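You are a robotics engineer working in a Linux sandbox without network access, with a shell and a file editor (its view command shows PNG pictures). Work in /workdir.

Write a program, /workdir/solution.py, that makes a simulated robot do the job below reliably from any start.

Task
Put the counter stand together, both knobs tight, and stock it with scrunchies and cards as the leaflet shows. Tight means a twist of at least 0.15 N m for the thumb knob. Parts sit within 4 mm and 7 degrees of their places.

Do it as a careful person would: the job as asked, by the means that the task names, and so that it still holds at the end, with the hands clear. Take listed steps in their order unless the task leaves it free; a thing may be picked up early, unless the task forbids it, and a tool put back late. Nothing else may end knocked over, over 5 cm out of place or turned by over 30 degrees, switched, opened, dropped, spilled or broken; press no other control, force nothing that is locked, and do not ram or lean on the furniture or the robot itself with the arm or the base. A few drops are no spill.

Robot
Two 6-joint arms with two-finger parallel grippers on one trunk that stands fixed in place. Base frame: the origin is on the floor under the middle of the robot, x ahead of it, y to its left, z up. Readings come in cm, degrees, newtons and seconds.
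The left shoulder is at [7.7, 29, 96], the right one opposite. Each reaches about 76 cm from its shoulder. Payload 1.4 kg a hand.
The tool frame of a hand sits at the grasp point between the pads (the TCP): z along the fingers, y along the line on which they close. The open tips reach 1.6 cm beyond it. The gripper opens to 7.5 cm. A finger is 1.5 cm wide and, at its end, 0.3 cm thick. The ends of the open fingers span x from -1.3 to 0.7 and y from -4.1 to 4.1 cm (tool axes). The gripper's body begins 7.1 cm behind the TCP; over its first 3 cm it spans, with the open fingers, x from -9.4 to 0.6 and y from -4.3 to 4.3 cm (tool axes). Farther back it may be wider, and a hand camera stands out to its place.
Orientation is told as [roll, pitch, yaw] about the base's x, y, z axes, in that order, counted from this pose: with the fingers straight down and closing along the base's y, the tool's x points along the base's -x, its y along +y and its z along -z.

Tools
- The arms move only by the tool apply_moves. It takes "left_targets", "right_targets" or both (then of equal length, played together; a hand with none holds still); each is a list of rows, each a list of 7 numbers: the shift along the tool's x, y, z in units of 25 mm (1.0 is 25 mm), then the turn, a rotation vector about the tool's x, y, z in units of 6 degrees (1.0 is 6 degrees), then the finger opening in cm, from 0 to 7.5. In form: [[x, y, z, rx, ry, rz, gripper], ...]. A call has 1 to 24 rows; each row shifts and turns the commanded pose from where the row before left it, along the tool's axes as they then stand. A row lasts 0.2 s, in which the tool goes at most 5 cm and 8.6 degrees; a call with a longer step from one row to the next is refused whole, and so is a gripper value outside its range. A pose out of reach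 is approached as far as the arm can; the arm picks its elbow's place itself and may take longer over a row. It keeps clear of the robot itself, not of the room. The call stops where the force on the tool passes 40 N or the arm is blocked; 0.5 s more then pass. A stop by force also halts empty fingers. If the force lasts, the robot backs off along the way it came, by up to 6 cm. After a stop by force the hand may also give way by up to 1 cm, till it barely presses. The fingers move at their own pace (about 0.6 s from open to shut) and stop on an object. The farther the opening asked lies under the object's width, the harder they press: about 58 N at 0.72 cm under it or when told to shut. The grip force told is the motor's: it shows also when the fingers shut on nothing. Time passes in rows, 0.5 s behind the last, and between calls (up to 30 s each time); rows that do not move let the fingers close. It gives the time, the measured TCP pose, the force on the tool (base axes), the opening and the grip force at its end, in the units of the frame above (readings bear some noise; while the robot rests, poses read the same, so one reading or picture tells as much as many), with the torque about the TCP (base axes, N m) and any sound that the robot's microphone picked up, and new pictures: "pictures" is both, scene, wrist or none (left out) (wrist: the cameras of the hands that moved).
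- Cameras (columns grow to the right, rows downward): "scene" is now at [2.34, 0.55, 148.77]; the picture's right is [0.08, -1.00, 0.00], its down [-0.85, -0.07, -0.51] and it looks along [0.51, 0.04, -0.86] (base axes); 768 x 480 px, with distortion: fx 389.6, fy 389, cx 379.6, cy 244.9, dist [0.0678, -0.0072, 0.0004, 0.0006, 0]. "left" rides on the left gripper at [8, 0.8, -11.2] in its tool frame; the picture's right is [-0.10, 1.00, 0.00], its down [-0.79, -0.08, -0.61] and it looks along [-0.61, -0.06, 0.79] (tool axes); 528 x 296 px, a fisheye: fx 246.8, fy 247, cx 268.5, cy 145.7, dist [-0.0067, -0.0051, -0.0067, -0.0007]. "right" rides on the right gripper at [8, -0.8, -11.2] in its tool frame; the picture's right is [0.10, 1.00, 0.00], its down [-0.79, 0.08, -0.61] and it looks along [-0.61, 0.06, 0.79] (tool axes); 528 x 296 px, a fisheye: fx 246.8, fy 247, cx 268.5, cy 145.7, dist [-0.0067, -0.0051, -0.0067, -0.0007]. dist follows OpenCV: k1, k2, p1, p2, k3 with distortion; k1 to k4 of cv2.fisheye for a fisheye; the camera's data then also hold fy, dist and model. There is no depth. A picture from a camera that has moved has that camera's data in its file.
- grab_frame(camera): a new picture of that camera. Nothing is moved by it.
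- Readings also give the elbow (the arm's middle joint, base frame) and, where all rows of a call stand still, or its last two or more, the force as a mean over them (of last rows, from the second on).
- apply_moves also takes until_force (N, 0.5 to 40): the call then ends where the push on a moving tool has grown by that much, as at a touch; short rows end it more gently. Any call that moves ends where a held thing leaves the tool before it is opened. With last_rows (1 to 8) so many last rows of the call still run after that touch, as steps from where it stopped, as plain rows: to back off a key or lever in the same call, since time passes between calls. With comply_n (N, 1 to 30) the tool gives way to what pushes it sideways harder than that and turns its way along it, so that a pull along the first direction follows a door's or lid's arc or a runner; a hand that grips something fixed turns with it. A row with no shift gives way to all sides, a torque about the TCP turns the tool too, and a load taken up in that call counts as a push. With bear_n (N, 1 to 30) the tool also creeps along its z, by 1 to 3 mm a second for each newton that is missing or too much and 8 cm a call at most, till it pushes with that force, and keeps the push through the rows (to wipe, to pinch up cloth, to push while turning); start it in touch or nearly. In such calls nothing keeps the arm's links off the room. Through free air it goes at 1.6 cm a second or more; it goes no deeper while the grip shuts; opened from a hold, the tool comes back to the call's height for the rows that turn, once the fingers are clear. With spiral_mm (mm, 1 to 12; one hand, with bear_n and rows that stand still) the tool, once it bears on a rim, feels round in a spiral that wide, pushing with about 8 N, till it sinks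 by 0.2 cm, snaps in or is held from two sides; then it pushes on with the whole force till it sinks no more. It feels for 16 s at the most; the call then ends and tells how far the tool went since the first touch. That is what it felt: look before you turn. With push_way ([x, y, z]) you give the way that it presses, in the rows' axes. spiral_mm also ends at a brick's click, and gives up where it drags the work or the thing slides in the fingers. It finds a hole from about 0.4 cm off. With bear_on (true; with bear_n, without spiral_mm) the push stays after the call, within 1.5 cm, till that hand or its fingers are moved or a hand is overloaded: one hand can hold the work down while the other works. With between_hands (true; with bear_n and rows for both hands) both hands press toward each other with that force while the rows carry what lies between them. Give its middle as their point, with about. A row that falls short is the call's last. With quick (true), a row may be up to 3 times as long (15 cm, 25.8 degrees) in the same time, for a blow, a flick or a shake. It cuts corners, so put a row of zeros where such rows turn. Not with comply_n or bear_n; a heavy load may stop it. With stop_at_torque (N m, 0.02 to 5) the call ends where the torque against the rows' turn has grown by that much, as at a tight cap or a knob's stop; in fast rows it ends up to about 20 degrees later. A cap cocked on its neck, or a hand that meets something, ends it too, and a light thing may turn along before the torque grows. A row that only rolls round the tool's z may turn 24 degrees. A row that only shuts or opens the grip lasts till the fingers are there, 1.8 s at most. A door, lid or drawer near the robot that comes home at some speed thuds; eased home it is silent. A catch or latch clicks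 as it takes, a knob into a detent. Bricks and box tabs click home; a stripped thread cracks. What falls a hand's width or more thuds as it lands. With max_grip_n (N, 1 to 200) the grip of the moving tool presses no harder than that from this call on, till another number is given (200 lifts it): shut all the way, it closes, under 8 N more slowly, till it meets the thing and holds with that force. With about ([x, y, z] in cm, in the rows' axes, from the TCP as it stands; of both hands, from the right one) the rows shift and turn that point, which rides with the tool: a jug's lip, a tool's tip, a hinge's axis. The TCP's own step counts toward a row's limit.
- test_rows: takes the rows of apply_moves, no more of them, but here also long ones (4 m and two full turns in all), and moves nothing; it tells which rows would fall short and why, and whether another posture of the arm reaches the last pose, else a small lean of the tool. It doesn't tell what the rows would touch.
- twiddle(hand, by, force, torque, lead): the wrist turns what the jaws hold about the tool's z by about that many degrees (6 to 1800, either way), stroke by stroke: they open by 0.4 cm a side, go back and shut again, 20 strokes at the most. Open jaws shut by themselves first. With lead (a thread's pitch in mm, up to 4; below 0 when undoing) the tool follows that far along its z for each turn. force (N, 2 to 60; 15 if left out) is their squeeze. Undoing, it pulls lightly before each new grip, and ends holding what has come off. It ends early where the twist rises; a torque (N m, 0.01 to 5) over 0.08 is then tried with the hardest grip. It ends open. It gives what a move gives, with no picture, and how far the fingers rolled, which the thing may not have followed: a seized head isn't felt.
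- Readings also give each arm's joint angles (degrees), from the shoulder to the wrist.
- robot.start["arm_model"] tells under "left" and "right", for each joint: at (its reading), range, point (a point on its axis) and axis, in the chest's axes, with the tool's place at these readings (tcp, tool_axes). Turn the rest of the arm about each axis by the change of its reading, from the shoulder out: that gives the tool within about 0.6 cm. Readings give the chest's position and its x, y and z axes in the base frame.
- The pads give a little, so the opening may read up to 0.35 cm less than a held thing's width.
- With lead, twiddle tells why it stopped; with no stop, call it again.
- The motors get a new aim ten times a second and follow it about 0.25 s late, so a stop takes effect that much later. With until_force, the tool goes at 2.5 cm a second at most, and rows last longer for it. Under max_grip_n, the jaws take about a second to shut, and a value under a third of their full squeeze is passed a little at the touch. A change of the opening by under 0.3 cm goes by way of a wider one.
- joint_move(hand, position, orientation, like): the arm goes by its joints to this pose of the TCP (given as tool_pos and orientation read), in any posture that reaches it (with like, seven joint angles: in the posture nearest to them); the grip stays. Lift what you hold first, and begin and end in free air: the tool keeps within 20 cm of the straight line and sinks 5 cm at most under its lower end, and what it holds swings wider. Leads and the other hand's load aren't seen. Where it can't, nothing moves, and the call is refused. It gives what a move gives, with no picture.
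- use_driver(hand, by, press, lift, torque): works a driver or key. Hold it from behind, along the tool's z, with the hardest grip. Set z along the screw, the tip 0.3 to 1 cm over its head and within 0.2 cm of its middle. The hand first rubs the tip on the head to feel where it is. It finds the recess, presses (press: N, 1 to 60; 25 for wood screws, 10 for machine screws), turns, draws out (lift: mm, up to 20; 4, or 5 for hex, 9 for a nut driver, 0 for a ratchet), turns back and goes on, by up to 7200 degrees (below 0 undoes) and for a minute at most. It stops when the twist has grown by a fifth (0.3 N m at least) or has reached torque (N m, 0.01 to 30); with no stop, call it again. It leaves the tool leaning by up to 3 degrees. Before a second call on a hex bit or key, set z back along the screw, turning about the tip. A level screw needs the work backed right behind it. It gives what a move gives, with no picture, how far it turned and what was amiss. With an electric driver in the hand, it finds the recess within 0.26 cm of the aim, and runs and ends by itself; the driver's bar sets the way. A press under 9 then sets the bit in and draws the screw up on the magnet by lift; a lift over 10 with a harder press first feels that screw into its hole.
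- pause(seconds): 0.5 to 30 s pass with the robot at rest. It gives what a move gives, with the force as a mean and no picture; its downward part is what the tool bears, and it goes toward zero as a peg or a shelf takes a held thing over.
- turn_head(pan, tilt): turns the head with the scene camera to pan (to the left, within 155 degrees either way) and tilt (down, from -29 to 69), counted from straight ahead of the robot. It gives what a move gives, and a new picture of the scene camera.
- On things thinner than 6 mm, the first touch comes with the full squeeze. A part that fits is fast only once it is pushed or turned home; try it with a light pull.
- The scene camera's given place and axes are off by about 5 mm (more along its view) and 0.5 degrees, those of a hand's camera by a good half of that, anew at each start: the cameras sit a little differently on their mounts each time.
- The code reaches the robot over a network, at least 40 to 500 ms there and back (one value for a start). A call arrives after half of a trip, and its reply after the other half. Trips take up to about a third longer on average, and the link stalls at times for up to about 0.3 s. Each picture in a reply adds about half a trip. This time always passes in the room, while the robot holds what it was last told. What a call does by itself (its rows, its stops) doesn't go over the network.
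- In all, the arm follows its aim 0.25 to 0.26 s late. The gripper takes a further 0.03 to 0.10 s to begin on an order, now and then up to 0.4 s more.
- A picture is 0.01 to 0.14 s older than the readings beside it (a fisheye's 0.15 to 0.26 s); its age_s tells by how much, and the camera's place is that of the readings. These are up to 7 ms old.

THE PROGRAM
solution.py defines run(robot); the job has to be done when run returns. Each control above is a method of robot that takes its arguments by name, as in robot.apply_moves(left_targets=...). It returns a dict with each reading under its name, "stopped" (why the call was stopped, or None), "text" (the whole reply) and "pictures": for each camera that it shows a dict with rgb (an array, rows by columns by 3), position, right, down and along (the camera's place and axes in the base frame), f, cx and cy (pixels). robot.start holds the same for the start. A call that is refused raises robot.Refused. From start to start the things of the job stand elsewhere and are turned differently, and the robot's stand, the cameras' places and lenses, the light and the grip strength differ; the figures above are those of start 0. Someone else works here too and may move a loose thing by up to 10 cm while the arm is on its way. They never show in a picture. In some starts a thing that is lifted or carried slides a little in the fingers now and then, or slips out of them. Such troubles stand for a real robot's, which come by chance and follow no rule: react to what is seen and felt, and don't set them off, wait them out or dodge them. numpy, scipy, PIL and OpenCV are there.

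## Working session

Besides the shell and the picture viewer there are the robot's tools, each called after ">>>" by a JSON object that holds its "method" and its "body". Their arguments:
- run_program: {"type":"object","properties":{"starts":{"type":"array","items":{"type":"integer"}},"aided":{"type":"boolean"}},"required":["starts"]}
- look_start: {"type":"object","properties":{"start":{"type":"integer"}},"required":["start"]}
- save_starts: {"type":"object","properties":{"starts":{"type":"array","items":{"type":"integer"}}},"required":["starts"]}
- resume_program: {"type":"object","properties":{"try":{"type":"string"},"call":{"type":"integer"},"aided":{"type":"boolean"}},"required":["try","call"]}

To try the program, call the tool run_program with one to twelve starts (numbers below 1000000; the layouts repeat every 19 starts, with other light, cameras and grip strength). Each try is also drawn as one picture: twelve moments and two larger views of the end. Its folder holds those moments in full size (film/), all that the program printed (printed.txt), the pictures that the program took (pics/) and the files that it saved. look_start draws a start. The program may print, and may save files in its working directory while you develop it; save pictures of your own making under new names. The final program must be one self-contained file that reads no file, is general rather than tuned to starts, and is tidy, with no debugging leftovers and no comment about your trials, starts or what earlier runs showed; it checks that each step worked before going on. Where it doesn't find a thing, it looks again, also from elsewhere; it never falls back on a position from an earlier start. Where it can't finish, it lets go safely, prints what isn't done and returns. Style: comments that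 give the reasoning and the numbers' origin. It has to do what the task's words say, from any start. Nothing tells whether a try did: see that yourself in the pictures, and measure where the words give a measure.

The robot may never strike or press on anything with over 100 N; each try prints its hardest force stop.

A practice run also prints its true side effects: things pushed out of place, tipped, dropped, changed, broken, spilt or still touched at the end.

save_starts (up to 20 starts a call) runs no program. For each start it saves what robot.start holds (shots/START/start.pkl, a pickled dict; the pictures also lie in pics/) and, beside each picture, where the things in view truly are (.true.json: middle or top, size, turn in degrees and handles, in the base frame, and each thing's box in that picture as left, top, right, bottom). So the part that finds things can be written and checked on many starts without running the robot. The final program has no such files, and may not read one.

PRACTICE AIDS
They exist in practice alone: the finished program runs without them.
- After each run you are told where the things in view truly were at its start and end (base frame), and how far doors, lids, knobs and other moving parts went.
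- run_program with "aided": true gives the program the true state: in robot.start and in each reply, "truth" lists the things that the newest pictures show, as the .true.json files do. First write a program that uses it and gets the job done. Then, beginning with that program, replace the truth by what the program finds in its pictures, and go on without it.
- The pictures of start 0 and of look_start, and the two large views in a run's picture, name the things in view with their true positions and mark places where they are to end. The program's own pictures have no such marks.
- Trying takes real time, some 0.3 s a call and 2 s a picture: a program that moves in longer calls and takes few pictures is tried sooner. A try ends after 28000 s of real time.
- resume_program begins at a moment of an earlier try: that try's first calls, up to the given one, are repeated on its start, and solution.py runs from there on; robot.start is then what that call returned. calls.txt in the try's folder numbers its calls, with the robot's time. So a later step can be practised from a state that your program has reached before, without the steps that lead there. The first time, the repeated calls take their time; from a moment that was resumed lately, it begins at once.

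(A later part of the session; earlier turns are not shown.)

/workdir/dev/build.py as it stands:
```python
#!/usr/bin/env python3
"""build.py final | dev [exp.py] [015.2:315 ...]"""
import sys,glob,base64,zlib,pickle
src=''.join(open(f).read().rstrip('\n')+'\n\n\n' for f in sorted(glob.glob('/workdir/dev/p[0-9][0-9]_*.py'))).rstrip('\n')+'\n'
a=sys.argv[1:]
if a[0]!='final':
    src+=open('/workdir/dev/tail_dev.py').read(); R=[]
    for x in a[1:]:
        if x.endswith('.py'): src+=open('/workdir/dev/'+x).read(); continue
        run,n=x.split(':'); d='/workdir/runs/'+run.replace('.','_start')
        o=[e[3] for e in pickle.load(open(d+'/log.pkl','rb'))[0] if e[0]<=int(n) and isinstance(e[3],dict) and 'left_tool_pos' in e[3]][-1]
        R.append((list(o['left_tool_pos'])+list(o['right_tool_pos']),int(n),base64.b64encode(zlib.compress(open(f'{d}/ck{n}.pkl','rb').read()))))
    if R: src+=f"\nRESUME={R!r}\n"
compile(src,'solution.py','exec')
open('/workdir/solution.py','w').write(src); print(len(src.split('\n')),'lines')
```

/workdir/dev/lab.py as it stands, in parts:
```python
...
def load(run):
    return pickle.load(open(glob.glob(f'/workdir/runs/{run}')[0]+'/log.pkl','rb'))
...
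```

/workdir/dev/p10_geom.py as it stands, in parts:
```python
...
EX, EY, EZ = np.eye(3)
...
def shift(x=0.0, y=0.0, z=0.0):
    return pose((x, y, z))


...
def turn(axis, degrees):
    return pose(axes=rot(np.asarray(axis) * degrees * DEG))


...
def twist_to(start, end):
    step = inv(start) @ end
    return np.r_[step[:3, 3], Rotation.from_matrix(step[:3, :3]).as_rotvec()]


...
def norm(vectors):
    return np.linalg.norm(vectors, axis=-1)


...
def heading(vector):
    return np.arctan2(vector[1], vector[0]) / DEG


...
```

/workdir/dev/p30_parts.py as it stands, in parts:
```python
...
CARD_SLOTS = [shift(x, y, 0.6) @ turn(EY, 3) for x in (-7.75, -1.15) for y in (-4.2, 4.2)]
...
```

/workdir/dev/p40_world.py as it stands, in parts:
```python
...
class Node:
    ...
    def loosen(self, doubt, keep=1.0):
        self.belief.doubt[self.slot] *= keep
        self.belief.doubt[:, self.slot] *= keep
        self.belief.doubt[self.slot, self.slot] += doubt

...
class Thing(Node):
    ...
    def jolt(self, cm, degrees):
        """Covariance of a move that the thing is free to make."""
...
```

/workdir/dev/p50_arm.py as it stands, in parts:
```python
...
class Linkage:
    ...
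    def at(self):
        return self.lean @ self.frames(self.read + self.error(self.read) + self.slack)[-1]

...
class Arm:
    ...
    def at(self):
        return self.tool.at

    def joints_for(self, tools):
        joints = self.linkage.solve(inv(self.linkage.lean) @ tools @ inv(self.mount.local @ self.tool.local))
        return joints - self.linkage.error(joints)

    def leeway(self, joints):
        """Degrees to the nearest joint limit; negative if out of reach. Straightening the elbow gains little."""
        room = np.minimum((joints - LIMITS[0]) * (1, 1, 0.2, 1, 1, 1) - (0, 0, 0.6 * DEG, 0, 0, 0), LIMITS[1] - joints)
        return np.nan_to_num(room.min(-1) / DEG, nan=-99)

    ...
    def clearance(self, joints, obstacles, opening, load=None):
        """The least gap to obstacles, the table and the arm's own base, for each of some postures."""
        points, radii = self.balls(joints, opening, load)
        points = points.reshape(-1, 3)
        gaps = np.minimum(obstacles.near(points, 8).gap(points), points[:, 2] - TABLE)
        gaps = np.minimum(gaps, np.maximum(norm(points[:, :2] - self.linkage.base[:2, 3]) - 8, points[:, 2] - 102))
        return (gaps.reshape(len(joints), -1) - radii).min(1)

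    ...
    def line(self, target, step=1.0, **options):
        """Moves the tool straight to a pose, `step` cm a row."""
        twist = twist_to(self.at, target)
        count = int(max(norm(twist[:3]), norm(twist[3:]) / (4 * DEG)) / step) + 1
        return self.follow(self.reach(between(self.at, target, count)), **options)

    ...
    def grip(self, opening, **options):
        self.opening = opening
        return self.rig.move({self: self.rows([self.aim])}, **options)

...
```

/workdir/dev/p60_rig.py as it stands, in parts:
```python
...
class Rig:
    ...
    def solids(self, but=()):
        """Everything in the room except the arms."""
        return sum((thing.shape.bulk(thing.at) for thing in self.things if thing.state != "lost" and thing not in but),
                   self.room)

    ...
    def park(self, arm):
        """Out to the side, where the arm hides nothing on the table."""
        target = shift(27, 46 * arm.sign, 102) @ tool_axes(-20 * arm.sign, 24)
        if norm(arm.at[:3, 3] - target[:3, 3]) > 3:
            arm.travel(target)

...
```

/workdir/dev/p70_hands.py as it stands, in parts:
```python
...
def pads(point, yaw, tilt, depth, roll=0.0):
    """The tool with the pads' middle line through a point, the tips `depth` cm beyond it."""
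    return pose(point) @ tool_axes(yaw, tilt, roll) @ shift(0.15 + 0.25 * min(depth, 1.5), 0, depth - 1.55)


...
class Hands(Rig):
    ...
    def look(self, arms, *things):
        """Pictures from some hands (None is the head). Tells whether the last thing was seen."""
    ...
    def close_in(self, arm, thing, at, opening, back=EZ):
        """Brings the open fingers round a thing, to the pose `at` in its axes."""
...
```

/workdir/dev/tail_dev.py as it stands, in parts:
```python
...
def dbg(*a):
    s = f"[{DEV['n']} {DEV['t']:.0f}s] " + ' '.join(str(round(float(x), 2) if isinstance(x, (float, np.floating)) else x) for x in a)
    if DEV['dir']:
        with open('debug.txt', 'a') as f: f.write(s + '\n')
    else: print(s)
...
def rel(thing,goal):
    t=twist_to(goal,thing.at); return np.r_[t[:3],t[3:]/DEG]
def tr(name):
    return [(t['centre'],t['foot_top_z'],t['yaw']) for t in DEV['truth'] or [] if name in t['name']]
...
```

```bash
cd /workdir/dev; cat e9.py; ls ../runs | tail -30; ls /tmp/w*.pkl 2>/dev/null | wc -l; cat ../runs/026_start16/debug.txt | cut -c1-220 | tail -40
```

```text
def experiment(self):
    place=self.places[12]; proud=STUD-RAIL_TOP
    arm,knob,seat=self.bring(place,(proud+1.5)*EZ)
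    yaws=np.arange(-180,181,6)
    def at(up,yaw): return self.rail.at@seat@shift(z=up)@turn(EZ,yaw)@inv(knob.local)
    ok=arm.leeway(arm.joints_for(np.array([at(proud+1.3,y) for y in yaws])))>3
    dbg('range',yaws[ok]); hi=0
    while ok[yaws==hi+6]: hi+=6
    lo=0
    while ok[yaws==lo-6]: lo-=6
    arm.follow(arm.reach(np.array([at(proud+1.3,y) for y in range(0,hi+1,6)])))
    eyes=[arm]+self.watch(arm,put(place.at,[(0,0,-1),(0,0,3)]))
    for _ in range(2):
        knob.loosen(knob.jolt(0.1,3)); self.look(eyes,knob); dbg('knob',rel(knob,self.rail.at@seat@turn(EZ,hi)),tr('knob'),arm.width)
        arm.home_in(at(proud+.4,hi),about=knob.local[:3,3])
    self.exp=(arm,knob,seat,hi,lo,eyes); checkpoint(self,'above')
    dbg(arm.peck(at(proud,hi),knob.local[:3,3],0.5,(0,)))
    self.look(eyes,knob); dbg('knob',rel(knob,self.rail.at@seat@turn(EZ,hi)),tr('knob'),tr('upright'))
    for ys in np.array_split(np.arange(hi,lo-1,-4),3):
        arm.press([at(proud-.2,y) for y in ys],-3*EZ,knob.local[:3,3],led=True)
        self.look(eyes,knob); dbg('knob',rel(knob,self.rail.at@seat@turn(EZ,ys[-1])),tr('knob'),tr('upright'),arm.torque)
    checkpoint(self,'turned')
014_start13
014_start18
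014_start2
014_start4
014_start5
014_start8
015_start10
015_start15
015_start2
015_start8
016_start2
017_start8
018_start8
019_start8
020_start8
021_start8
022_start8
023_start0
023_start1
023_start10
023_start16
023_start17
023_start7
024_start16
025_start16
026_start16
027_start16
028_start16
029_start16
030_start8
19
[382 701s] CHECKPOINT side
[382 701s] []
[389 718s] 0 2.45 [ 0.06 -0.05  0.06] [-0.03  0.1   0.17] [-0.58  0.16  0.21] [ 0.3   0.77 -0.83  1.03 -0.57  0.45] [] None
[389 718s] CHECKPOINT 
[393 732s] 1 2.48 [ 0.14 -0.07  0.06] [0.07 0.08 0.15] [-0.78  0.24  0.09] [ 0.23  1.03 -1.25  1.36 -0.68  0.54]  None
[393 732s] CHECKPOINT 
[397 747s] 2 2.53 [0.12 0.01 0.12] [0.   0.17 0.19] [-0.77  0.33  0.13] [ 0.33  0.75 -0.86  1.24 -0.77  0.59]  None
[397 747s] CHECKPOINT 
[402 762s] 3 2.5 [ 0.17 -0.07  0.08] [0.05 0.17 0.18] [-0.98  0.46  0.11] [ 0.34  0.96 -1.22  1.58 -0.95  0.66] [] None
[402 762s] CHECKPOINT 
[406 778s] 4 2.48 [ 0.13 -0.04  0.05] [0.07 0.18 0.27] [-0.83  0.53 -0.01] [ 0.34  0.73 -1.05  1.46 -0.98  0.75]  None
[406 778s] CHECKPOINT 
[410 793s] 5 2.44 [ 0.22 -0.05  0.05] [0.09 0.1  0.21] [-0.89  0.72  0.32] [ 0.41  1.04 -1.43  1.57 -1.18  0.49]  None
[410 793s] CHECKPOINT 
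[415 808s] 6 2.5 [ 0.18 -0.04  0.05] [0.15 0.07 0.19] [-1.03  0.7  -0.09] [ 0.34  1.22 -1.73  1.81 -1.19  0.86] [] None
[415 808s] CHECKPOINT 
[419 825s] 7 2.51 [ 0.13 -0.06  0.06] [0.15 0.05 0.27] [-0.77  0.94 -0.04] [ 0.43  0.94 -1.45  1.52 -1.37  0.84]  None
[419 825s] CHECKPOINT 
[423 840s] 8 2.53 [ 0.2  -0.08  0.07] [0.2  0.07 0.24] [-0.88  0.82  0.22] [ 0.32  1.11 -1.67  1.68 -1.28  0.5 ]  None
[423 840s] CHECKPOINT 
[428 856s] 9 2.54 [ 0.18 -0.11  0.06] [0.23 0.03 0.18] [-1.17  0.85  0.1 ] [ 0.31  1.51 -2.2   2.1  -1.37  0.67] [] None
[428 856s] CHECKPOINT 
[432 871s] 10 2.5 [ 0.16 -0.06  0.08] [0.25 0.02 0.2 ] [-0.75  0.95  0.18] [ 0.29  1.09 -1.58  1.45 -1.37  0.47]  None
[432 871s] CHECKPOINT 
[436 886s] 11 2.54 [ 0.13 -0.09  0.03] [ 0.18 -0.07  0.22] [-1.39  0.91  0.2 ] [ 0.46  1.96 -2.98  2.66 -1.48  0.76]  None
[436 886s] CHECKPOINT 
[441 902s] 12 2.53 [ 0.16 -0.21  0.18] [ 0.19 -0.08  0.25] [-1.3   0.71 -0.2 ] [ 0.36  1.86 -2.88  2.58 -1.27  1.05] [] None
[441 902s] CHECKPOINT 
[444 914s]   > apply_moves stopped in row 20 (right hand): the held thing left the tool; the commanded pose is now the measured one
[446 915s] 13 2.48 [-0.05 -0.11 -0.09] [ 0.64 -0.9  -0.22] [ -9.02   2.24 -32.76] [ 0.    0.04 -0.06  0.06 -0.    0.02] [] stopped in row 20 (right hand): the held thing left the tool; the commanded pose is now the measu
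[446 915s] CHECKPOINT 
[446 915s] cpu 1.46
```

View /workdir/start0/pics/000_scene.png

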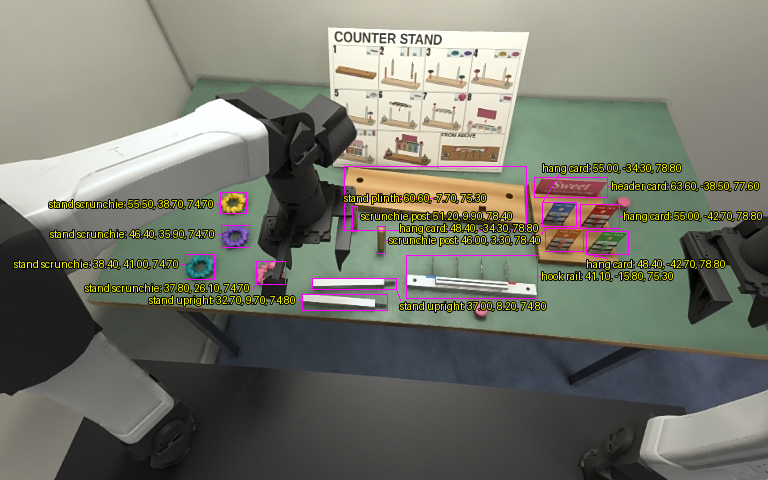

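```bash
cd /workdir/dev; cat e11.py; for r in 027_start16 028_start16; do echo == $r; grep -v CHECKPOINT ../runs/$r/debug.txt | cut -c1-170 | tail -24; done
```

```text
def experiment(self):
    def aim(o,p,cands):
        for yaw,tilt,away in cands:
            t=pose(p)@tool_axes(yaw,tilt)@pose(-o.camera.local[:3,3]-away*unit((-0.38,0,0.92)))
            j=o.joints_for(t[None])
            if o.leeway(j)[0]>2 and o.clearance(j,self.obstacles(o),WIDE)[0]>1.5:
                o.travel(t,WIDE); self.register(self.view(o)); checkpoint(self,f'{o.side} {yaw} {tilt} {away}'); return
        dbg('none')
    L,R=self.arms; self.park(R)
    aim(L,put(self.rail.at,(-3.5,7.8,1)),itertools.product((-90,-80,-70),(55,50,44,38),(15,18,22)))
    self.park(L)
    aim(R,put(self.rail.at,(-3.5,-7.8,1)),itertools.product((90,80,70),(55,50,44,38),(15,18,22)))
    aim(R,put(self.rail.at,(0,-5,2.7)),itertools.product((0,20,40),(0,10,20),(16,18,22)))
    aim(R,put(self.rack.at,(-7,0,5)),itertools.product((-30,-20,-10),(40,30),(18,22)))
    self.park(R)
    c=self.room.solids[-1][1]; f=c[c[:,2]<75]; f=f[f[:,0]<f[:,0].min()+6].mean(0); dbg(f)
    aim(L,f+(3,0,5),[(y,t,a) for a in (18,21,24,28) for y in (-20,-10,-30) for t in (45,35,25)])
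== 027_start16
[455 915s] -62 2.43 [ 0.29 -0.04  0.16] [-0.18  0.11  0.08] [0.36 0.67] 57.2
[456 916s] -66 2.43 [ 0.24 -0.06  0.12] [-0.17  0.09  0.08] [0.4  0.78] 57.3
[457 917s] -70 2.43 [ 0.15 -0.1   0.11] [-0.16  0.07  0.07] [0.39 0.96] 57.2
[458 918s] -74 2.43 [ 0.25 -0.12  0.15] [-0.16  0.09  0.07] [0.35 1.08] 57.1
[459 920s] -78 2.43 [ 0.22 -0.08  0.13] [-0.13  0.12  0.07] [0.32 1.06] 56.8
[460 920s] []
[463 926s] [([42.4, -10.3, 92.1], [91.2, 93.1], -128.0), ([38.5, -52.6, 74.9], [74.0, 75.9], 100.0)]
[465 929s] 74 2.46 [0.1  0.05 0.18] [-0.09  0.04 -0.02] [-0.11  1.35] 57.0
[466 930s] 70 2.46 [-0.03  0.07  0.18] [-0.08  0.07 -0.01] [-0.08  1.8 ] 56.9
[467 931s] 66 2.46 [-0.03  0.1   0.23] [-0.05  0.09 -0.03] [-0.02  1.49] 57.4
[468 932s] 62 2.46 [0.01 0.07 0.22] [-0.06  0.11 -0.03] [0.01 1.82] 56.4
[469 934s] 58 2.46 [0.   0.11 0.3 ] [-0.1   0.15  0.  ] [-0.05  1.88] 57.7
[470 935s] 54 2.46 [0.1  0.07 0.34] [-0.07  0.13 -0.  ] [0.04 2.27] 56.6
[471 936s] 50 2.46 [0.02 0.1  0.37] [-0.08  0.17  0.01] [0.07 2.3 ] 56.9
[472 937s] 46 2.46 [0.1  0.12 0.45] [-0.1   0.18  0.  ] [0.09 2.46] 56.6
[473 938s] 42 2.46 [0.04 0.11 0.44] [-0.11  0.19 -0.01] [0.13 2.94] 57.1
[474 939s] 38 2.46 [0.11 0.12 0.48] [-0.12  0.2  -0.01] [0.2  3.06] 56.7
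[475 940s] 34 2.45 [0.02 0.11 0.44] [-0.14  0.18  0.  ] [0.18 2.8 ] 57.3
[476 942s] 30 2.44 [0.   0.09 0.41] [-0.15  0.21  0.03] [0.09 2.69] 56.7
[477 943s] 26 2.43 [0.01 0.08 0.49] [-0.12  0.19  0.01] [0.13 3.41] 57.2
[478 944s] 22 2.43 [0.   0.13 0.56] [-0.07  0.19 -0.02] [0.06 3.4 ] 56.7
[479 945s] 18 2.43 [0.02 0.08 0.57] [-0.04  0.16 -0.03] [0.08 3.86] 57.2
[480 945s] [([42.3, -10.3, 92.1], [91.2, 93.1], -175.0)] [([40.1, 1.4, 75.3], [74.0, 76.6], -92.0)]
[480 945s] cpu 0.51
== 028_start16
  File "solution.py", line 1970, in run
    if 'experiment' in globals(): experiment(job)
                                  ~~~~~~~~~~^^^^^
  File "solution.py", line 1989, in experiment
    arm.line(at(proud+.6,hi))
    ~~~~~~~~^^^^^^^^^^^^^^^^^
  File "solution.py", line 1020, in line
    return self.follow(self.reach(between(self.at, target, count)), **options)
           ~~~~~~~~~~~^^^^^^^^^^^^^^^^^^^^^^^^^^^^^^^^^^^^^^^^^^^^^^^^^^^^^^^^
  File "solution.py", line 1008, in follow
    return self.play(self.leading(postures), **options)
           ~~~~~~~~~^^^^^^^^^^^^^^^^^^^^^^^^^^^^^^^^^^^
  File "solution.py", line 1005, in play
    return self.rig.move({self: self.steps(commands)}, **options)
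                                ~~~~~~~~~~^^^^^^^^^^
  File "solution.py", line 993, in steps
    return self.rows(self.linkage.frames(np.clip(commands, *LIMITS))[-1])
           ~~~~~~~~~^^^^^^^^^^^^^^^^^^^^^^^^^^^^^^^^^^^^^^^^^^^^^^^^^^^^^
  File "solution.py", line 979, in rows
    self.stale += len(rows)
    ^^^^^^^^^^
AttributeError: 'Arm' object has no attribute 'stale'

[360 0s] cpu 0.13
```

```bash
cd /workdir/dev; grep -v CHECKPOINT ../runs/027_start16/debug.txt | cut -c1-110 | head -18; sed -n '/^def experiment/,/^RESUME/p' ../runs/026_start16/solution.py 2>/dev/null | cut -c1-220 | head -30; ls ../runs/026_start16 | head -8
```

```text
[437 887s] aim [-0.01  0.01  0.   -0.    0.    0.  ]
[439 892s] [([42.4, -10.2, 92.2], [91.2, 93.1], 27.0), ([38.5, -52.6, 74.9], [74.0, 75.9], 100.0)]
[441 896s] 58 2.43 [0.03 0.09 0.03] [-0.12  0.13  0.14] [-0.01  0.55] 56.8
[442 898s] 38 2.43 [0.01 0.08 0.1 ] [-0.1   0.15  0.14] [0.2  0.55] 57.3
[443 900s] 18 2.43 [0.05 0.05 0.1 ] [-0.1   0.07  0.14] [0.23 0.76] 56.5
[444 901s] -2 2.43 [0.07 0.   0.11] [-0.08  0.06  0.14] [0.2  0.33] 56.9
[445 903s] -22 2.43 [ 0.1  -0.06  0.12] [-0.14  0.01  0.11] [0.36 0.53] 56.9
[446 904s] -26 2.43 [ 0.11 -0.04  0.07] [-0.13  0.01  0.12] [0.36 0.63] 56.5
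[447 906s] -30 2.43 [ 0.18 -0.07  0.1 ] [-0.16  0.09  0.12] [0.28 0.49] 56.8
[448 907s] -34 2.43 [ 0.09 -0.06  0.04] [-0.14  0.07  0.12] [0.29 0.56] 56.7
[449 908s] -38 2.43 [ 0.1  -0.06  0.08] [-0.12  0.05  0.11] [0.31 0.6 ] 56.7
[450 909s] -42 2.43 [ 0.11 -0.05  0.08] [-0.15  0.07  0.12] [0.31 0.63] 56.9
[451 910s] -46 2.43 [ 0.18 -0.1   0.06] [-0.12  0.05  0.11] [0.33 0.48] 57.0
[452 912s] -50 2.43 [ 0.24 -0.12  0.09] [-0.14  0.1   0.11] [0.32 0.57] 56.7
[453 913s] -54 2.43 [ 0.19 -0.07  0.08] [-0.12  0.07  0.1 ] [0.33 0.73] 56.3
[454 914s] -58 2.43 [ 0.16 -0.07  0.1 ] [-0.11  0.05  0.09] [0.35 0.51] 56.6
[455 915s] -62 2.43 [ 0.29 -0.04  0.16] [-0.18  0.11  0.08] [0.36 0.67] 57.2
[456 916s] -66 2.43 [ 0.24 -0.06  0.12] [-0.17  0.09  0.08] [0.4  0.78] 57.3
def experiment(self):
    arm,knob,seat,hi,lo,eyes=self.exp; o=self.other(arm); proud=0.8
    self.rail.attach(self.plinth,self.places[10].local,spread(.2,.5))
    grip=pads((0,0,1.4),0,14,0.8)
    def at(up,yaw): return self.rail.at@seat@shift(z=up)@turn(EZ,yaw)@grip
    self.release(arm,self.rail,4*EZ); knob.attach(self.rail,seat@shift(z=.7),spread(.05,1))
    def side():
        for yaw,tilt,away in itertools.product((-50,-60,-40),(50,44,38),(17,20,24)):
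            t=pose(knob.centre)@tool_axes(yaw,tilt)@pose(-o.camera.local[:3,3]-away*unit((-0.5,0,0.87)))
            j=o.joints_for(t[None])
            if o.leeway(j)[0]>2 and o.clearance(j,self.obstacles(o),WIDE)[0]>1.5: o.travel(t); return
    side(); self.register(self.view(o)); checkpoint(self,'side'); dbg(tr('knob'))
    self.register(self.view(arm))
    up=0.7
    arm.line(at(up,lo),.6)
    for i in range(24):
        arm.take_aim()
        arm.follow(arm.reach(np.array([at(up,y) for y in np.linspace(lo,hi,21)])))
        arm.grip(0,max_grip_n=30); w=arm.width
        r=arm.follow(arm.reach(np.array([at(up-.1,y) for y in np.linspace(hi,lo,23)])),stop_at_torque=0.2)
        t=arm.torque; e=twist_to(at(up,lo),arm.at); q=(arm.linkage.solve(arm.aim)-arm.linkage.read)/DEG
        arm.grip(3.6)
        if i%3==0 or r['stopped']: self.view(o)
        dbg(i,w,t,e[:3],e[3:]/DEG,q,tr('knob')[:1] if i%3==0 or r['stopped'] else '',r['stopped'])
        checkpoint(self)
        if r['stopped'] and i>2: break
        up=max(up-.04,0.1)

RESUME=[([34.47, 2.26, 107.94, 41.78, -10.2, 93.42], 379, b'eJzsvQmcFDUW+N/DDCMCMhxyKvc18nMXFhAQW6sBBbVlQARFFHWQgWZEQA7BAx1UjtFxAW0URF088UDEFQ92R6tXkNUVFcV7XURR5FC5LxH4dVeSaupV1528/v9/n9SHse28dL6VSip5yUteyvIWjD4lpF0VuReP
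calls.txt
ck382.pkl
ck389.pkl
ck393.pkl
ck397.pkl
ck402.pkl
ck406.pkl
ck410.pkl
```

```bash
cd /workdir/dev; grep -E "RESULT|knob|peck" ../runs/029_start16/debug.txt | cut -c1-200 | head -26; cat show.py sheet.py
```

```text
[363 666s] knob [ 0.05  0.24  0.92  0.5   0.85 -0.04] [([42.2, -10.1, 93.1], [92.1, 94.1], -112.0)]
[369 680s]   pecked 0 [ 0.1  -0.03 -0.02]
[372 688s] RESULT 0.4 0 0.56 0.95 [([43.4, 12.7, 83.4], [74.8, 92.0], -2.0), ([42.6, -10.3, 83.8], [75.1, 92.4], -5.0)] [([40.3, 1.4, 91.1], [89.6, 92.7], -92.0)]
[378 697s] knob [-0.17 -0.03  1.19 -0.06 -1.34 -0.32] []
[386 717s]   pecked 0 [ 0.06  0.01 -0.08]
[389 724s] RESULT 0 0.3 0.5 0.82 [([43.4, 12.8, 83.4], [74.8, 92.0], -2.0), ([42.5, -10.1, 83.7], [75.0, 92.3], -5.0)] [([40.3, 1.5, 91.1], [89.6, 92.6], -92.0)]
[395 734s] knob [ 0.1   0.11  1.14  0.02 -0.25  0.19] [([42.5, -10.2, 93.3], [92.4, 94.3], -113.0)]
[400 745s]   pecked 0 [ 0.07  0.06 -0.08]
[403 752s] RESULT -0.3 0 0.53 1.03 [([43.4, 12.8, 83.4], [74.8, 92.0], -2.0), ([42.4, -10.1, 83.9], [75.2, 92.5], -5.0)] [([40.2, 1.5, 91.2], [89.6, 92.8], -92.0)]
[409 762s] knob [ 0.04  0.18  1.41 -0.05 -1.37 -0.26] [([42.4, -10.3, 93.6], [92.6, 94.6], -113.0)]
[416 779s]   pecked 0 [ 0.13  0.02 -0.1 ]
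[419 787s] RESULT 0 -0.2 0.48 0.84 [([43.4, 12.8, 83.4], [74.8, 92.0], -2.0), ([42.5, -10.2, 83.7], [75.1, 92.3], -5.0)] [([40.2, 1.5, 91.1], [89.6, 92.6], -92.0)]
[425 796s] knob [-0.14  0.04  1.11  0.05 -0.81  0.07] [([42.5, -10.5, 93.3], [92.3, 94.3], -114.0)]
[434 817s]   pecked 0 [ 0.02  0.05 -0.33]
[437 824s] RESULT 0.2 0 0.4 1.07 [([43.5, 12.8, 83.4], [74.8, 92.0], -2.0), ([42.6, -10.2, 84.0], [75.4, 92.7], -5.0)] [([40.4, 1.5, 91.3], [89.6, 93.0], -92.0)]
[443 834s] knob [-0.19  0.    1.    0.18  0.06  0.1 ] [([42.7, -10.5, 93.2], [92.2, 94.2], -115.0)]
[453 857s]   pecked 0 [ 0.03  0.14 -0.29]
[456 864s] RESULT 0 0.12 0.43 1.4 [([43.5, 12.8, 83.4], [74.8, 92.0], -2.0), ([42.5, -10.2, 84.3], [75.7, 93.0], -5.0)] [([40.3, 1.6, 91.5], [89.6, 93.3], -92.0)]
[462 874s] knob [-0.04 -0.14  1.4  -0.   -0.61  0.31] [([42.7, -10.3, 93.6], [92.6, 94.6], -116.0)]
[469 890s]   pecked 0 [ 0.13  0.12 -0.3 ]
[472 898s] RESULT -0.12 0 0.41 1.06 [([43.4, 12.8, 83.4], [74.8, 92.0], -2.0), ([42.5, -10.2, 84.0], [75.4, 92.6], -5.0)] [([40.3, 1.5, 91.3], [89.6, 93.0], -92.0)]
[478 907s] knob [ 0.1  -0.01  1.21  0.4  -0.22  0.2 ] [([42.3, -10.2, 93.4], [92.5, 94.4], -117.0)]
[482 917s]   pecked 0 [ 0.04  0.03 -0.07]
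[485 924s] RESULT 0 0 0.47 1.45 [([43.4, 12.7, 83.4], [74.8, 92.0], -2.0), ([42.5, -10.2, 84.4], [75.7, 93.0], -5.0)] [([40.2, 1.5, 91.5], [89.6, 93.4], -92.0)]
#!/usr/bin/env python3
"""show.py run a-b[,c] [scale] [cols] [name filter -> crop round it] [cropw]"""
import sys,pickle,glob,cv2,numpy as np,os
sys.path.insert(0,'/workdir/dev')
from sheet import sheet
def frames(run,sel,sc=1.0,name=None,cw=160):
    d=glob.glob(f'/workdir/runs/{run}')[0]
    log,obs=pickle.load(open(d+'/log.pkl','rb'))
    files=sorted(glob.glob(d+'/pics/*.png'),key=lambda f:int(os.path.basename(f).split('_')[0]))
    nums=sorted({int(os.path.basename(f).split('_')[0]) for f in files})
    ent=[(n,o) for n,_,k,o in log if isinstance(o,dict) and o.get('pictures')]
    ims=[]
    for (n,o),fn in list(zip(ent[::-1],nums[::-1]))[::-1]:
        if n not in sel: continue
        for c in o['pictures']:
            im=cv2.imread(f'{d}/pics/{fn:03d}_{c}.png'); my=[b for b in obs if b['n']==n and b['cam']==c]
            im=cv2.resize(im,None,fx=sc,fy=sc,interpolation=cv2.INTER_CUBIC if sc>=1 else cv2.INTER_AREA)
            for b in my if not os.environ.get('RAW') else []:
                for key,col in ((('guess',(0,255,255)),) if os.environ.get('GUESS') else ())+(('fit',(255,0,0) if b['good'] else (0,0,255)),):
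                    for p in b[key]:
                        x,y=np.rint((p+.5)*sc-.5).astype(int); im[y:y+1+(sc>1.4),x:x+1+(sc>1.4)]=col
            lab=f'{n}{c[0]}'
            if name:
                m=[b for b in my if name in b['name'] and len(b['fit'])]
                if not m: continue
                x,y=(m[-1]['fit'].min(0)+m[-1]['fit'].max(0))/2
                im=cv2.getRectSubPix(im,(int(cw*sc),int(cw*.75*sc)),(float(x*sc),float(y*sc))); lab+=f" m{m[-1]['match']:.2f} d{m[-1]['due']:.0f} s{m[-1]['surprise']:.0f}"
            elif c=='scene' and not os.environ.get('FULL'): im=cv2.getRectSubPix(im,(int(528*sc),int(296*sc)),(384*sc,225*sc))
            if c!='scene': im=im[::-1,::-1]
            im=np.ascontiguousarray(im); cv2.putText(im,lab,(3,14),0,.5,(0,255,255),1); ims.append(im)
    return ims
if __name__=='__main__':
    a=sys.argv[1:]+[None]*6; sel=set()
    for s in a[1].split(','):
        s=[int(x) for x in s.split('-')]; sel|=set(range(s[0],s[-1]+1))
    ims=[]
    for d in sorted(glob.glob('/workdir/runs/'+a[0])):
        for im in frames(os.path.basename(d),sel,float(a[2] or 1),a[4],int(a[5] or 160)):
            cv2.putText(im,d.split('start')[1],(3,30),0,.45,(0,255,255),1); ims.append(im)
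    sheet(ims,int(a[3] or 3),'/tmp/s.png'); print(len(ims))
import pickle,numpy as np,sys,cv2
def pics(run):
    L=pickle.load(open(f'/workdir/runs/{run}/log.pkl','rb'))
    return [(i,c,p) for i,(n,k,o) in enumerate(L) for c,p in o.get('pictures',{}).items()]
def sheet(ims,cols,fn):
    h=max(i.shape[0] for i in ims);w=max(i.shape[1] for i in ims)
    out=np.zeros((h*((len(ims)+cols-1)//cols),w*cols,3),np.uint8)
    for k,i in enumerate(ims): out[k//cols*h:k//cols*h+i.shape[0],k%cols*w:k%cols*w+i.shape[1]]=i
    cv2.imwrite(fn,out)
if __name__=='__main__':
    ims=[]
    sel=[int(x) for x in sys.argv[2].split(',')]; sc=float(sys.argv[3]); cols=int(sys.argv[4])
    for i,c,p in pics(sys.argv[1]):
        if i in sel:
            im=p['rgb'][:,:,::-1]
            if c!='scene': im=im[::-1,::-1]
            im=cv2.resize(np.ascontiguousarray(im),None,fx=sc,fy=sc,interpolation=cv2.INTER_CUBIC)
            cv2.putText(im,f'{i}{c[0]}',(3,14),0,.5,(0,255,255),1); ims.append(im)
    sheet(ims,cols,'/tmp/s.png')
```

```bash
cd /workdir/dev; python3 - <<'E'
import json,glob,collections
c=collections.Counter()
for f in glob.glob('/workdir/shots/*/pics/*scene.true.json'):
    d=json.load(open(f)); d=d if isinstance(d,list) else d.get('things',d)
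    for t in d: c[t['name']]+=1
print(c)
E
OMP_NUM_THREADS=1 python3 - <<'E'
from sim import *
W=pickle.load(open('/workdir/dev/layouts.pkl','rb'))
for st in sorted(W):
    r,h=W[st]['things'][1:3]; b=np.array([6,-30,0]); d=(h[:3,3]-b)*(1,1,0)
    print(st,'rack',r[:2,3].round(1),round(heading(r[:,0])),'D',norm(d).round(1),'bearing',round(heading(d)),'plane',(d@r[:3,0]).round(1))
E
```

```text
Counter({'stand scrunchie': 95, 'hang card': 76, 'stand upright': 38, 'scrunchie post': 38, 'stand plinth': 19, 'hook rail': 19, 'header card': 19})
0 rack [ 55.8 -37.9] 0 D 57.9 bearing -8 plane 57.3
1 rack [ 56.9 -31.7] -27 D 57.8 bearing -5 plane 53.5
2 rack [ 49.5 -30.9] 1 D 51.1 bearing -1 plane 51.1
3 rack [ 51.2 -28.6] 0 D 52.8 bearing 1 plane 52.8
4 rack [ 51.3 -30.9] 14 D 52.6 bearing 1 plane 51.2
5 rack [ 54.6 -33. ] -10 D 56.2 bearing -4 plane 55.9
6 rack [ 53.2 -27.9] 7 D 54.8 bearing 3 plane 54.7
7 rack [ 57.8 -33.2] -1 D 59.5 bearing -3 plane 59.4
8 rack [ 41.7 -34.3] -12 D 43.5 bearing -8 plane 43.4
9 rack [ 55.7 -28.1] 0 D 57.3 bearing 2 plane 57.3
10 rack [ 45.4 -30.4] -6 D 46.9 bearing -1 plane 46.7
11 rack [ 49.8 -32.7] 4 D 51.4 bearing -3 plane 51.1
12 rack [ 58.1 -28.3] 30 D 58.9 bearing 5 plane 53.4
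13 rack [ 44.2 -29.4] -5 D 45.7 bearing 0 plane 45.5
14 rack [ 54.2 -28.5] 2 D 55.8 bearing 2 plane 55.8
15 rack [ 61.3 -28.1] -24 D 62.2 bearing -1 plane 57.2
16 rack [ 61.7 -40.9] -15 D 64.3 bearing -12 plane 64.2
17 rack [ 56.8 -19. ] -2 D 59.3 bearing 10 plane 58.0
18 rack [ 49.4 -35. ] 3 D 51.1 bearing -5 plane 50.6
```

```bash
cd /workdir; ls runs/023_start16 | grep -v "^ck"; grep -rhoi "[a-z ]*rack[a-z ]*" runs/*/*.txt shots/*/pics/*.json start0 2>/dev/null | sort | uniq -c | sort -rn | head; python3 - <<'E'
import pickle,glob,collections
c=collections.Counter()
for f in glob.glob('/workdir/runs/0[123]*/log.pkl'):
    try: L=pickle.load(open(f,'rb'))[0]
    except Exception as e: continue
    for e in L:
        if isinstance(e[-1],dict):
            for t in e[-1].get('truth') or []: c[t['name']]+=1
print(c)
E
```

```text
calls.txt
debug.txt
film
film.png
log.pkl
pics
printed.txt
solution.py
Counter({'stand scrunchie': 33211, 'hang card': 24941, 'stand upright': 13052, 'scrunchie post': 13052, 'stand plinth': 6526, 'hook rail': 6526, 'header card': 6433, 'thumb knob': 505, 'card rack': 87, 'leaflet': 82})
```

```bash
cd /workdir; python3 - <<'E'
import pickle,glob,collections
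for f in sorted(glob.glob('/workdir/runs/0[123]*/log.pkl')):
    try: L=pickle.load(open(f,'rb'))[0]
    except Exception as e: continue
    T=[(e[0],t) for e in L if isinstance(e[-1],dict) for t in e[-1].get('truth') or [] if t['name']=='card rack']
    if T: print(f.split('/')[3],len(T),T[0][0],T[0][1]['centre'],T[-1][0],T[-1][1]['centre'])
    if T: last=T[0][1]
print(last)
E
```

```text
010_start3 2 46 [51.0, -28.5, 74.9] 47 [51.0, -28.5, 74.9]
011_start3 80 104 [51.0, -28.5, 74.9] 183 [51.0, -28.5, 74.9]
025_start16 4 342 [62.2, -41.3, 74.9] 372 [62.2, -41.3, 74.9]
028_start16 1 360 [62.2, -41.3, 74.9] 360 [62.2, -41.3, 74.9]
{'name': 'card rack', 'centre': [62.2, -41.3, 74.9], 'size': [16.0, 21.0, 1.8], 'yaw': -105.0, 'tilt': 0, 'foot_top_z': [74.0, 75.8]}
```

```bash
cd /workdir/dev; cat > e12.py <<'E'
def experiment(self):
    arm=self.right; card=[t for t in self.things if str(t)=='green card'][0]
    self.park(self.left)
    for tilt in (45,52,60):
        g=pads((0,0,3.2),0,tilt,0.7)
        j=arm.joints_for((card.at@g)[None]); dbg(tilt,arm.leeway(j),arm.clearance(j,self.solids([card]),6))
        if arm.leeway(j)[0]>4: break
    self.close_in(arm,card,g,6.0,-(card.at@g)[:3,2])
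    dbg('rack',self.rack.at[:3,3],heading(self.rack.at[:,0]))
    arm.grip(0,max_grip_n=30); dbg(arm.width,arm.force)
    a=arm.at
    for i in range(1,5):
        arm.line(shift(x=-1.0*i)@a,0.3); self.rack.loosen(self.rack.jolt(1,3)); card.loosen(card.jolt(.2,4))
        self.look([arm],card,self.rack); dbg(i,arm.force,twist_to(a,arm.at)[:3],'rack',self.rack.at[:3,3],heading(self.rack.at[:,0]),rel(card,self.rack.at@CARD_SLOTS[0]),tr('rack'),tr('header'))
    arm.grip(6); arm.line(arm.at@shift(z=-4)); self.look([arm],card,self.rack); dbg(tr('card'))
E
./build.py dev e12.py 023.16:341
```

```text
2003 lines
```

>>> {"method": "resume_program", "body": {"try": "023_start16", "call": 341, "aided": true}}

```text
start 16: the program ran to its end; ended at 664 s after 22 calls; force stops 0; side effects: none; picture: runs/031_start16/film.png
truly, at the start (base frame, cm): stand plinth middle [64.5, -5.6, 75.3], turned -92.0 degrees; stand upright middle [33.5, 4.1, 74.8], turned 97.0 degrees; scrunchie post middle [54.3, 7.3, 78.4], turned -97.0 degrees; stand upright middle [44.6, 9.4, 74.8], turned 97.0 degrees; scrunchie post middle [49.6, -3.2, 78.4], turned -61.0 degrees; hook rail middle [41.9, -19.6, 75.3], turned -87.0 degrees; header card middle [69.6, -43.2, 77.6], turned -105.0 degrees; hang card middle [60.2, -45.1, 78.8], turned -105.0 degrees; hang card middle [56.0, -35.3, 78.8], turned -105.0 degrees; hang card middle [53.8, -43.4, 78.8], turned -105.0 degrees; hang card middle [62.3, -37.0, 78.8], turned -105.0 degrees; stand scrunchie middle [58.6, 30.4, 74.7], turned 115.0 degrees; stand scrunchie middle [45.9, 28.5, 74.7], turned 168.0 degrees; stand scrunchie middle [73.4, 25.6, 74.7], turned -55.0 degrees; stand scrunchie middle [68.9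, 41.0, 74.7], turned -155.0 degrees; stand scrunchie middle [44.0, 40.6, 74.7], turned 54.0 degrees
truly, at the end (base frame, cm): stand plinth middle [40.1, 1.4, 75.3], turned -92.0 degrees; stand upright middle [43.4, 12.7, 83.4], turned -2.0 degrees; scrunchie post middle [39.2, 18.9, 79.2], turned -91.0 degrees; stand upright middle [42.4, -10.2, 83.4], turned -2.0 degrees; scrunchie post middle [37.7, -16.2, 79.2], turned -76.0 degrees; hook rail middle [40.1, 1.5, 90.9], turned -92.0 degrees; header card middle [68.3, -43.2, 77.6], turned -105.0 degrees; hang card middle [58.9, -44.9, 78.8], turned -105.0 degrees; hang card middle [54.7, -35.1, 78.8], turned -105.0 degrees; hang card middle [51.1, -43.3, 80.0], turned -104.0 degrees; hang card middle [61.1, -36.9, 78.8], turned -105.0 degrees; stand scrunchie middle [39.3, 18.8, 77.3], turned 83.0 degrees; stand scrunchie middle [39.5, 18.8, 78.7], turned 137.0 degrees; stand scrunchie middle [38.0, -16.2, 80.1], turned -79.0 degrees; stand scrunchie middle [38.0, -16.3, 77.3], turned 158.0 degrees; stand scrunchie middle [37.9, -16.2, 78.7], turned 7.0 degrees
```

```bash
cd /workdir/runs; d=$(ls | tail -1); echo $d; cut -c1-330 $d/debug.txt
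```

```text
031_start16
[343 634s] 45 [15.84] [1.08]
[351 648s] rack [ 63.43 -40.18  74.  ] -13.35
[352 650s] 4.32 [-2.9  1.3  1.3]
[354 652s] 1 [ 5.9 -1.2 -2.5] [-0.08 -0.01 -0.51] rack [ 63.26 -40.11  74.01] -13.22 [ 0.04  0.04 -0.04  0.23  0.87  0.31] [] []
[356 654s] 2 [ 5.9 -1.1 -1.8] [ 0.02 -0.1  -1.13] rack [ 62.84 -40.08  74.01] -13.53 [-0.01 -0.   -0.28  0.42  2.45  2.35] [] [([69.2, -43.2, 77.6], [74.6, 80.6], -105.0)]
[358 657s] 3 [ 5.7 -0.1 -2.4] [ 0.47 -0.32 -1.84] rack [ 62.04 -40.1   74.01] -13.98 [-0.05 -0.09 -0.37  0.18  2.64  2.19] [] [([68.4, -43.2, 77.6], [74.6, 80.6], -105.0)]
[360 661s] 4 [ 4.4  0.1 -0.9] [ 1.21 -0.65 -2.56] rack [ 61.89 -40.08  74.02] -14.1 [-0.34 -0.38 -0.41  0.79 -4.58  4.5 ] [] [([68.3, -43.2, 77.6], [74.6, 80.6], -105.0)]
[363 664s] [([68.3, -43.2, 77.6], [74.6, 80.6], -105.0), ([58.9, -44.9, 78.8], [74.6, 83.1], -105.0), ([54.7, -35.1, 78.8], [74.6, 83.1], -105.0), ([51.1, -43.3, 80.0], [75.8, 84.3], -104.0), ([61.1, -36.9, 78.8], [74.6, 83.1], -105.0)]
[363 664s] cpu 1.46
```

```bash
cd /workdir/dev; OMP_NUM_THREADS=1 python3 - <<'E'
from sim import *
r=pickle.load(open('/tmp/w16.pkl','rb')); arm=r.right; h=r.things[2]
def G(y,yaw,tilt): return pads((0,y,5.0),yaw,tilt,1.0)
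C=[(y,yaw,t) for y in (-6,-4,-2,0,2,4,6) for yaw in(-90,90) for t in range(-60,76,15)]
T=np.array([G(*c) for c in C])
pl=r.places[13].at; print(pl[:3,3])
ok=np.min([arm.leeway(arm.joints_for(shift(z=z)@pl@T)) for z in(0,3)],0)
print('place ok',[(c,int(o)) for c,o in zip(C,ok) if o>3 and c[0]==0])
okL=np.min([r.left.leeway(r.left.joints_for(shift(z=z)@pl@T)) for z in(0,3)],0)
print('   ',' '.join(f'{a:4d}' for a in range(-50,51,10)))
for D in range(50,67,2):
    row=[]
    for a in range(-50,51,10):
        at=shift(6+D,-30,74.6)@turn(EZ,a)@turn(EY,3)
        l=np.min([arm.leeway(arm.joints_for(shift(z=z)@at@T)) for z in(0,3)]+[ok],0)
        row.append(f'{l.max():4.0f}')
    print(D,' ',' '.join(row))
E
```

```text
[42.84  1.9  91.39]
place ok [((0, 90, 30), 4), ((0, 90, 45), 8), ((0, 90, 60), 12), ((0, 90, 75), 15)]
     -50  -40  -30  -20  -10    0   10   20   30   40   50
50     16   16   14   11    5    1  -12  -99  -99  -99  -99
52     16   16   13    9    2  -99  -99  -99  -99  -99  -99
54     16   15   11    8  -99  -99  -99  -99  -99  -99  -99
56     16   14   10    6  -99  -99  -99  -99  -99  -99  -99
58     16   13    8    3  -99  -99  -99  -99  -99  -99  -99
60     14   11    6  -99  -99  -99  -99  -99  -99  -99  -99
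62     13   10    4  -99  -99  -99  -99  -99  -99  -99  -99
64     12    8    1  -99  -99  -99  -99  -99  -99  -99  -99
66     10    7  -99  -99  -99  -99  -99  -99  -99  -99  -99
```

```bash
cd /workdir/dev; OMP_NUM_THREADS=1 python3 - <<'E'
from sim import *
def G(y,t,lean): return shift(0,y,5.3)@turn(EY,-lean)@pads((0,0,0),90,t,0.7)
for st in range(19):
    r=pickle.load(open(f'/tmp/w{st}.pkl','rb')); arm=r.right; h=r.things[2]; pl=r.places[13].at
    out=[]
    for y,t in [(0,30),(0,45),(-3,20),(-3,30),(-3,45),(-6,15),(-6,45),(-6,70)]:
        ok=min(arm.leeway(arm.joints_for((shift(z=z)@pl@G(y,t,0))[None]))[0] for z in(0,2.2))
        L=[lean for lean in range(0,60,3) if min(arm.leeway(arm.joints_for((shift(z=z)@h.at@G(y,t,lean))[None]))[0] for z in(0,3))>3]
        out.append(f'{ok:3.0f}/{L[0] if L else "--":>2}')
    print(st,' '.join(out))
E
```

```text
0   7/27  11/--   6/24   8/30  12/--   6/27  12/--  16/--
1   5/15   9/ 9   3/15   6/12  10/ 9   2/15  11/ 9  15/ 9
2   4/ 9   9/12   2/ 9   6/ 9  10/15   1/ 9  10/--  15/--
3   4/ 9   9/12   2/ 9   6/12  10/15   1/12  10/18  15/--
4   4/18   9/--   2/18   6/--  10/--   1/18  10/--  15/--
5   4/18   9/21   2/18   6/18  10/21   1/18  10/24  15/--
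6   5/18  10/21   3/15   7/18  11/54   3/18  11/--  16/--
7   4/27   9/33   2/27   6/30  10/39   1/27  10/--  15/--
8   4/ 0   9/ 0   2/ 0   6/ 0  10/ 0   1/ 0  10/ 0  15/--
9   5/21  10/24   4/21   7/21  11/27   4/21  12/30  17/--
10   4/ 0   9/ 0   2/ 0   6/ 0  10/ 0   1/ 0  10/ 3  15/--
11   4/12   9/18   2/12   6/15  10/--   1/12  10/--  15/--
12   4/--   9/--   2/--   6/--  10/--   1/--  10/--  15/--
13   5/ 0  10/ 0   4/ 0   7/ 0  11/ 0   4/ 0  12/ 0  17/--
14   5/18  10/24   3/18   7/21  11/27   3/18  11/30  16/--
15   5/24  10/21   3/24   7/21  11/18   3/24  11/18  16/18
16   4/36   9/42   2/36   6/39  10/45   1/36  10/45  15/--
17   5/24  10/21   4/24   7/21  11/24   4/24  12/24  17/--
18   4/ 9   9/--   2/ 9   6/12  10/--   1/ 9  10/--  15/--
```

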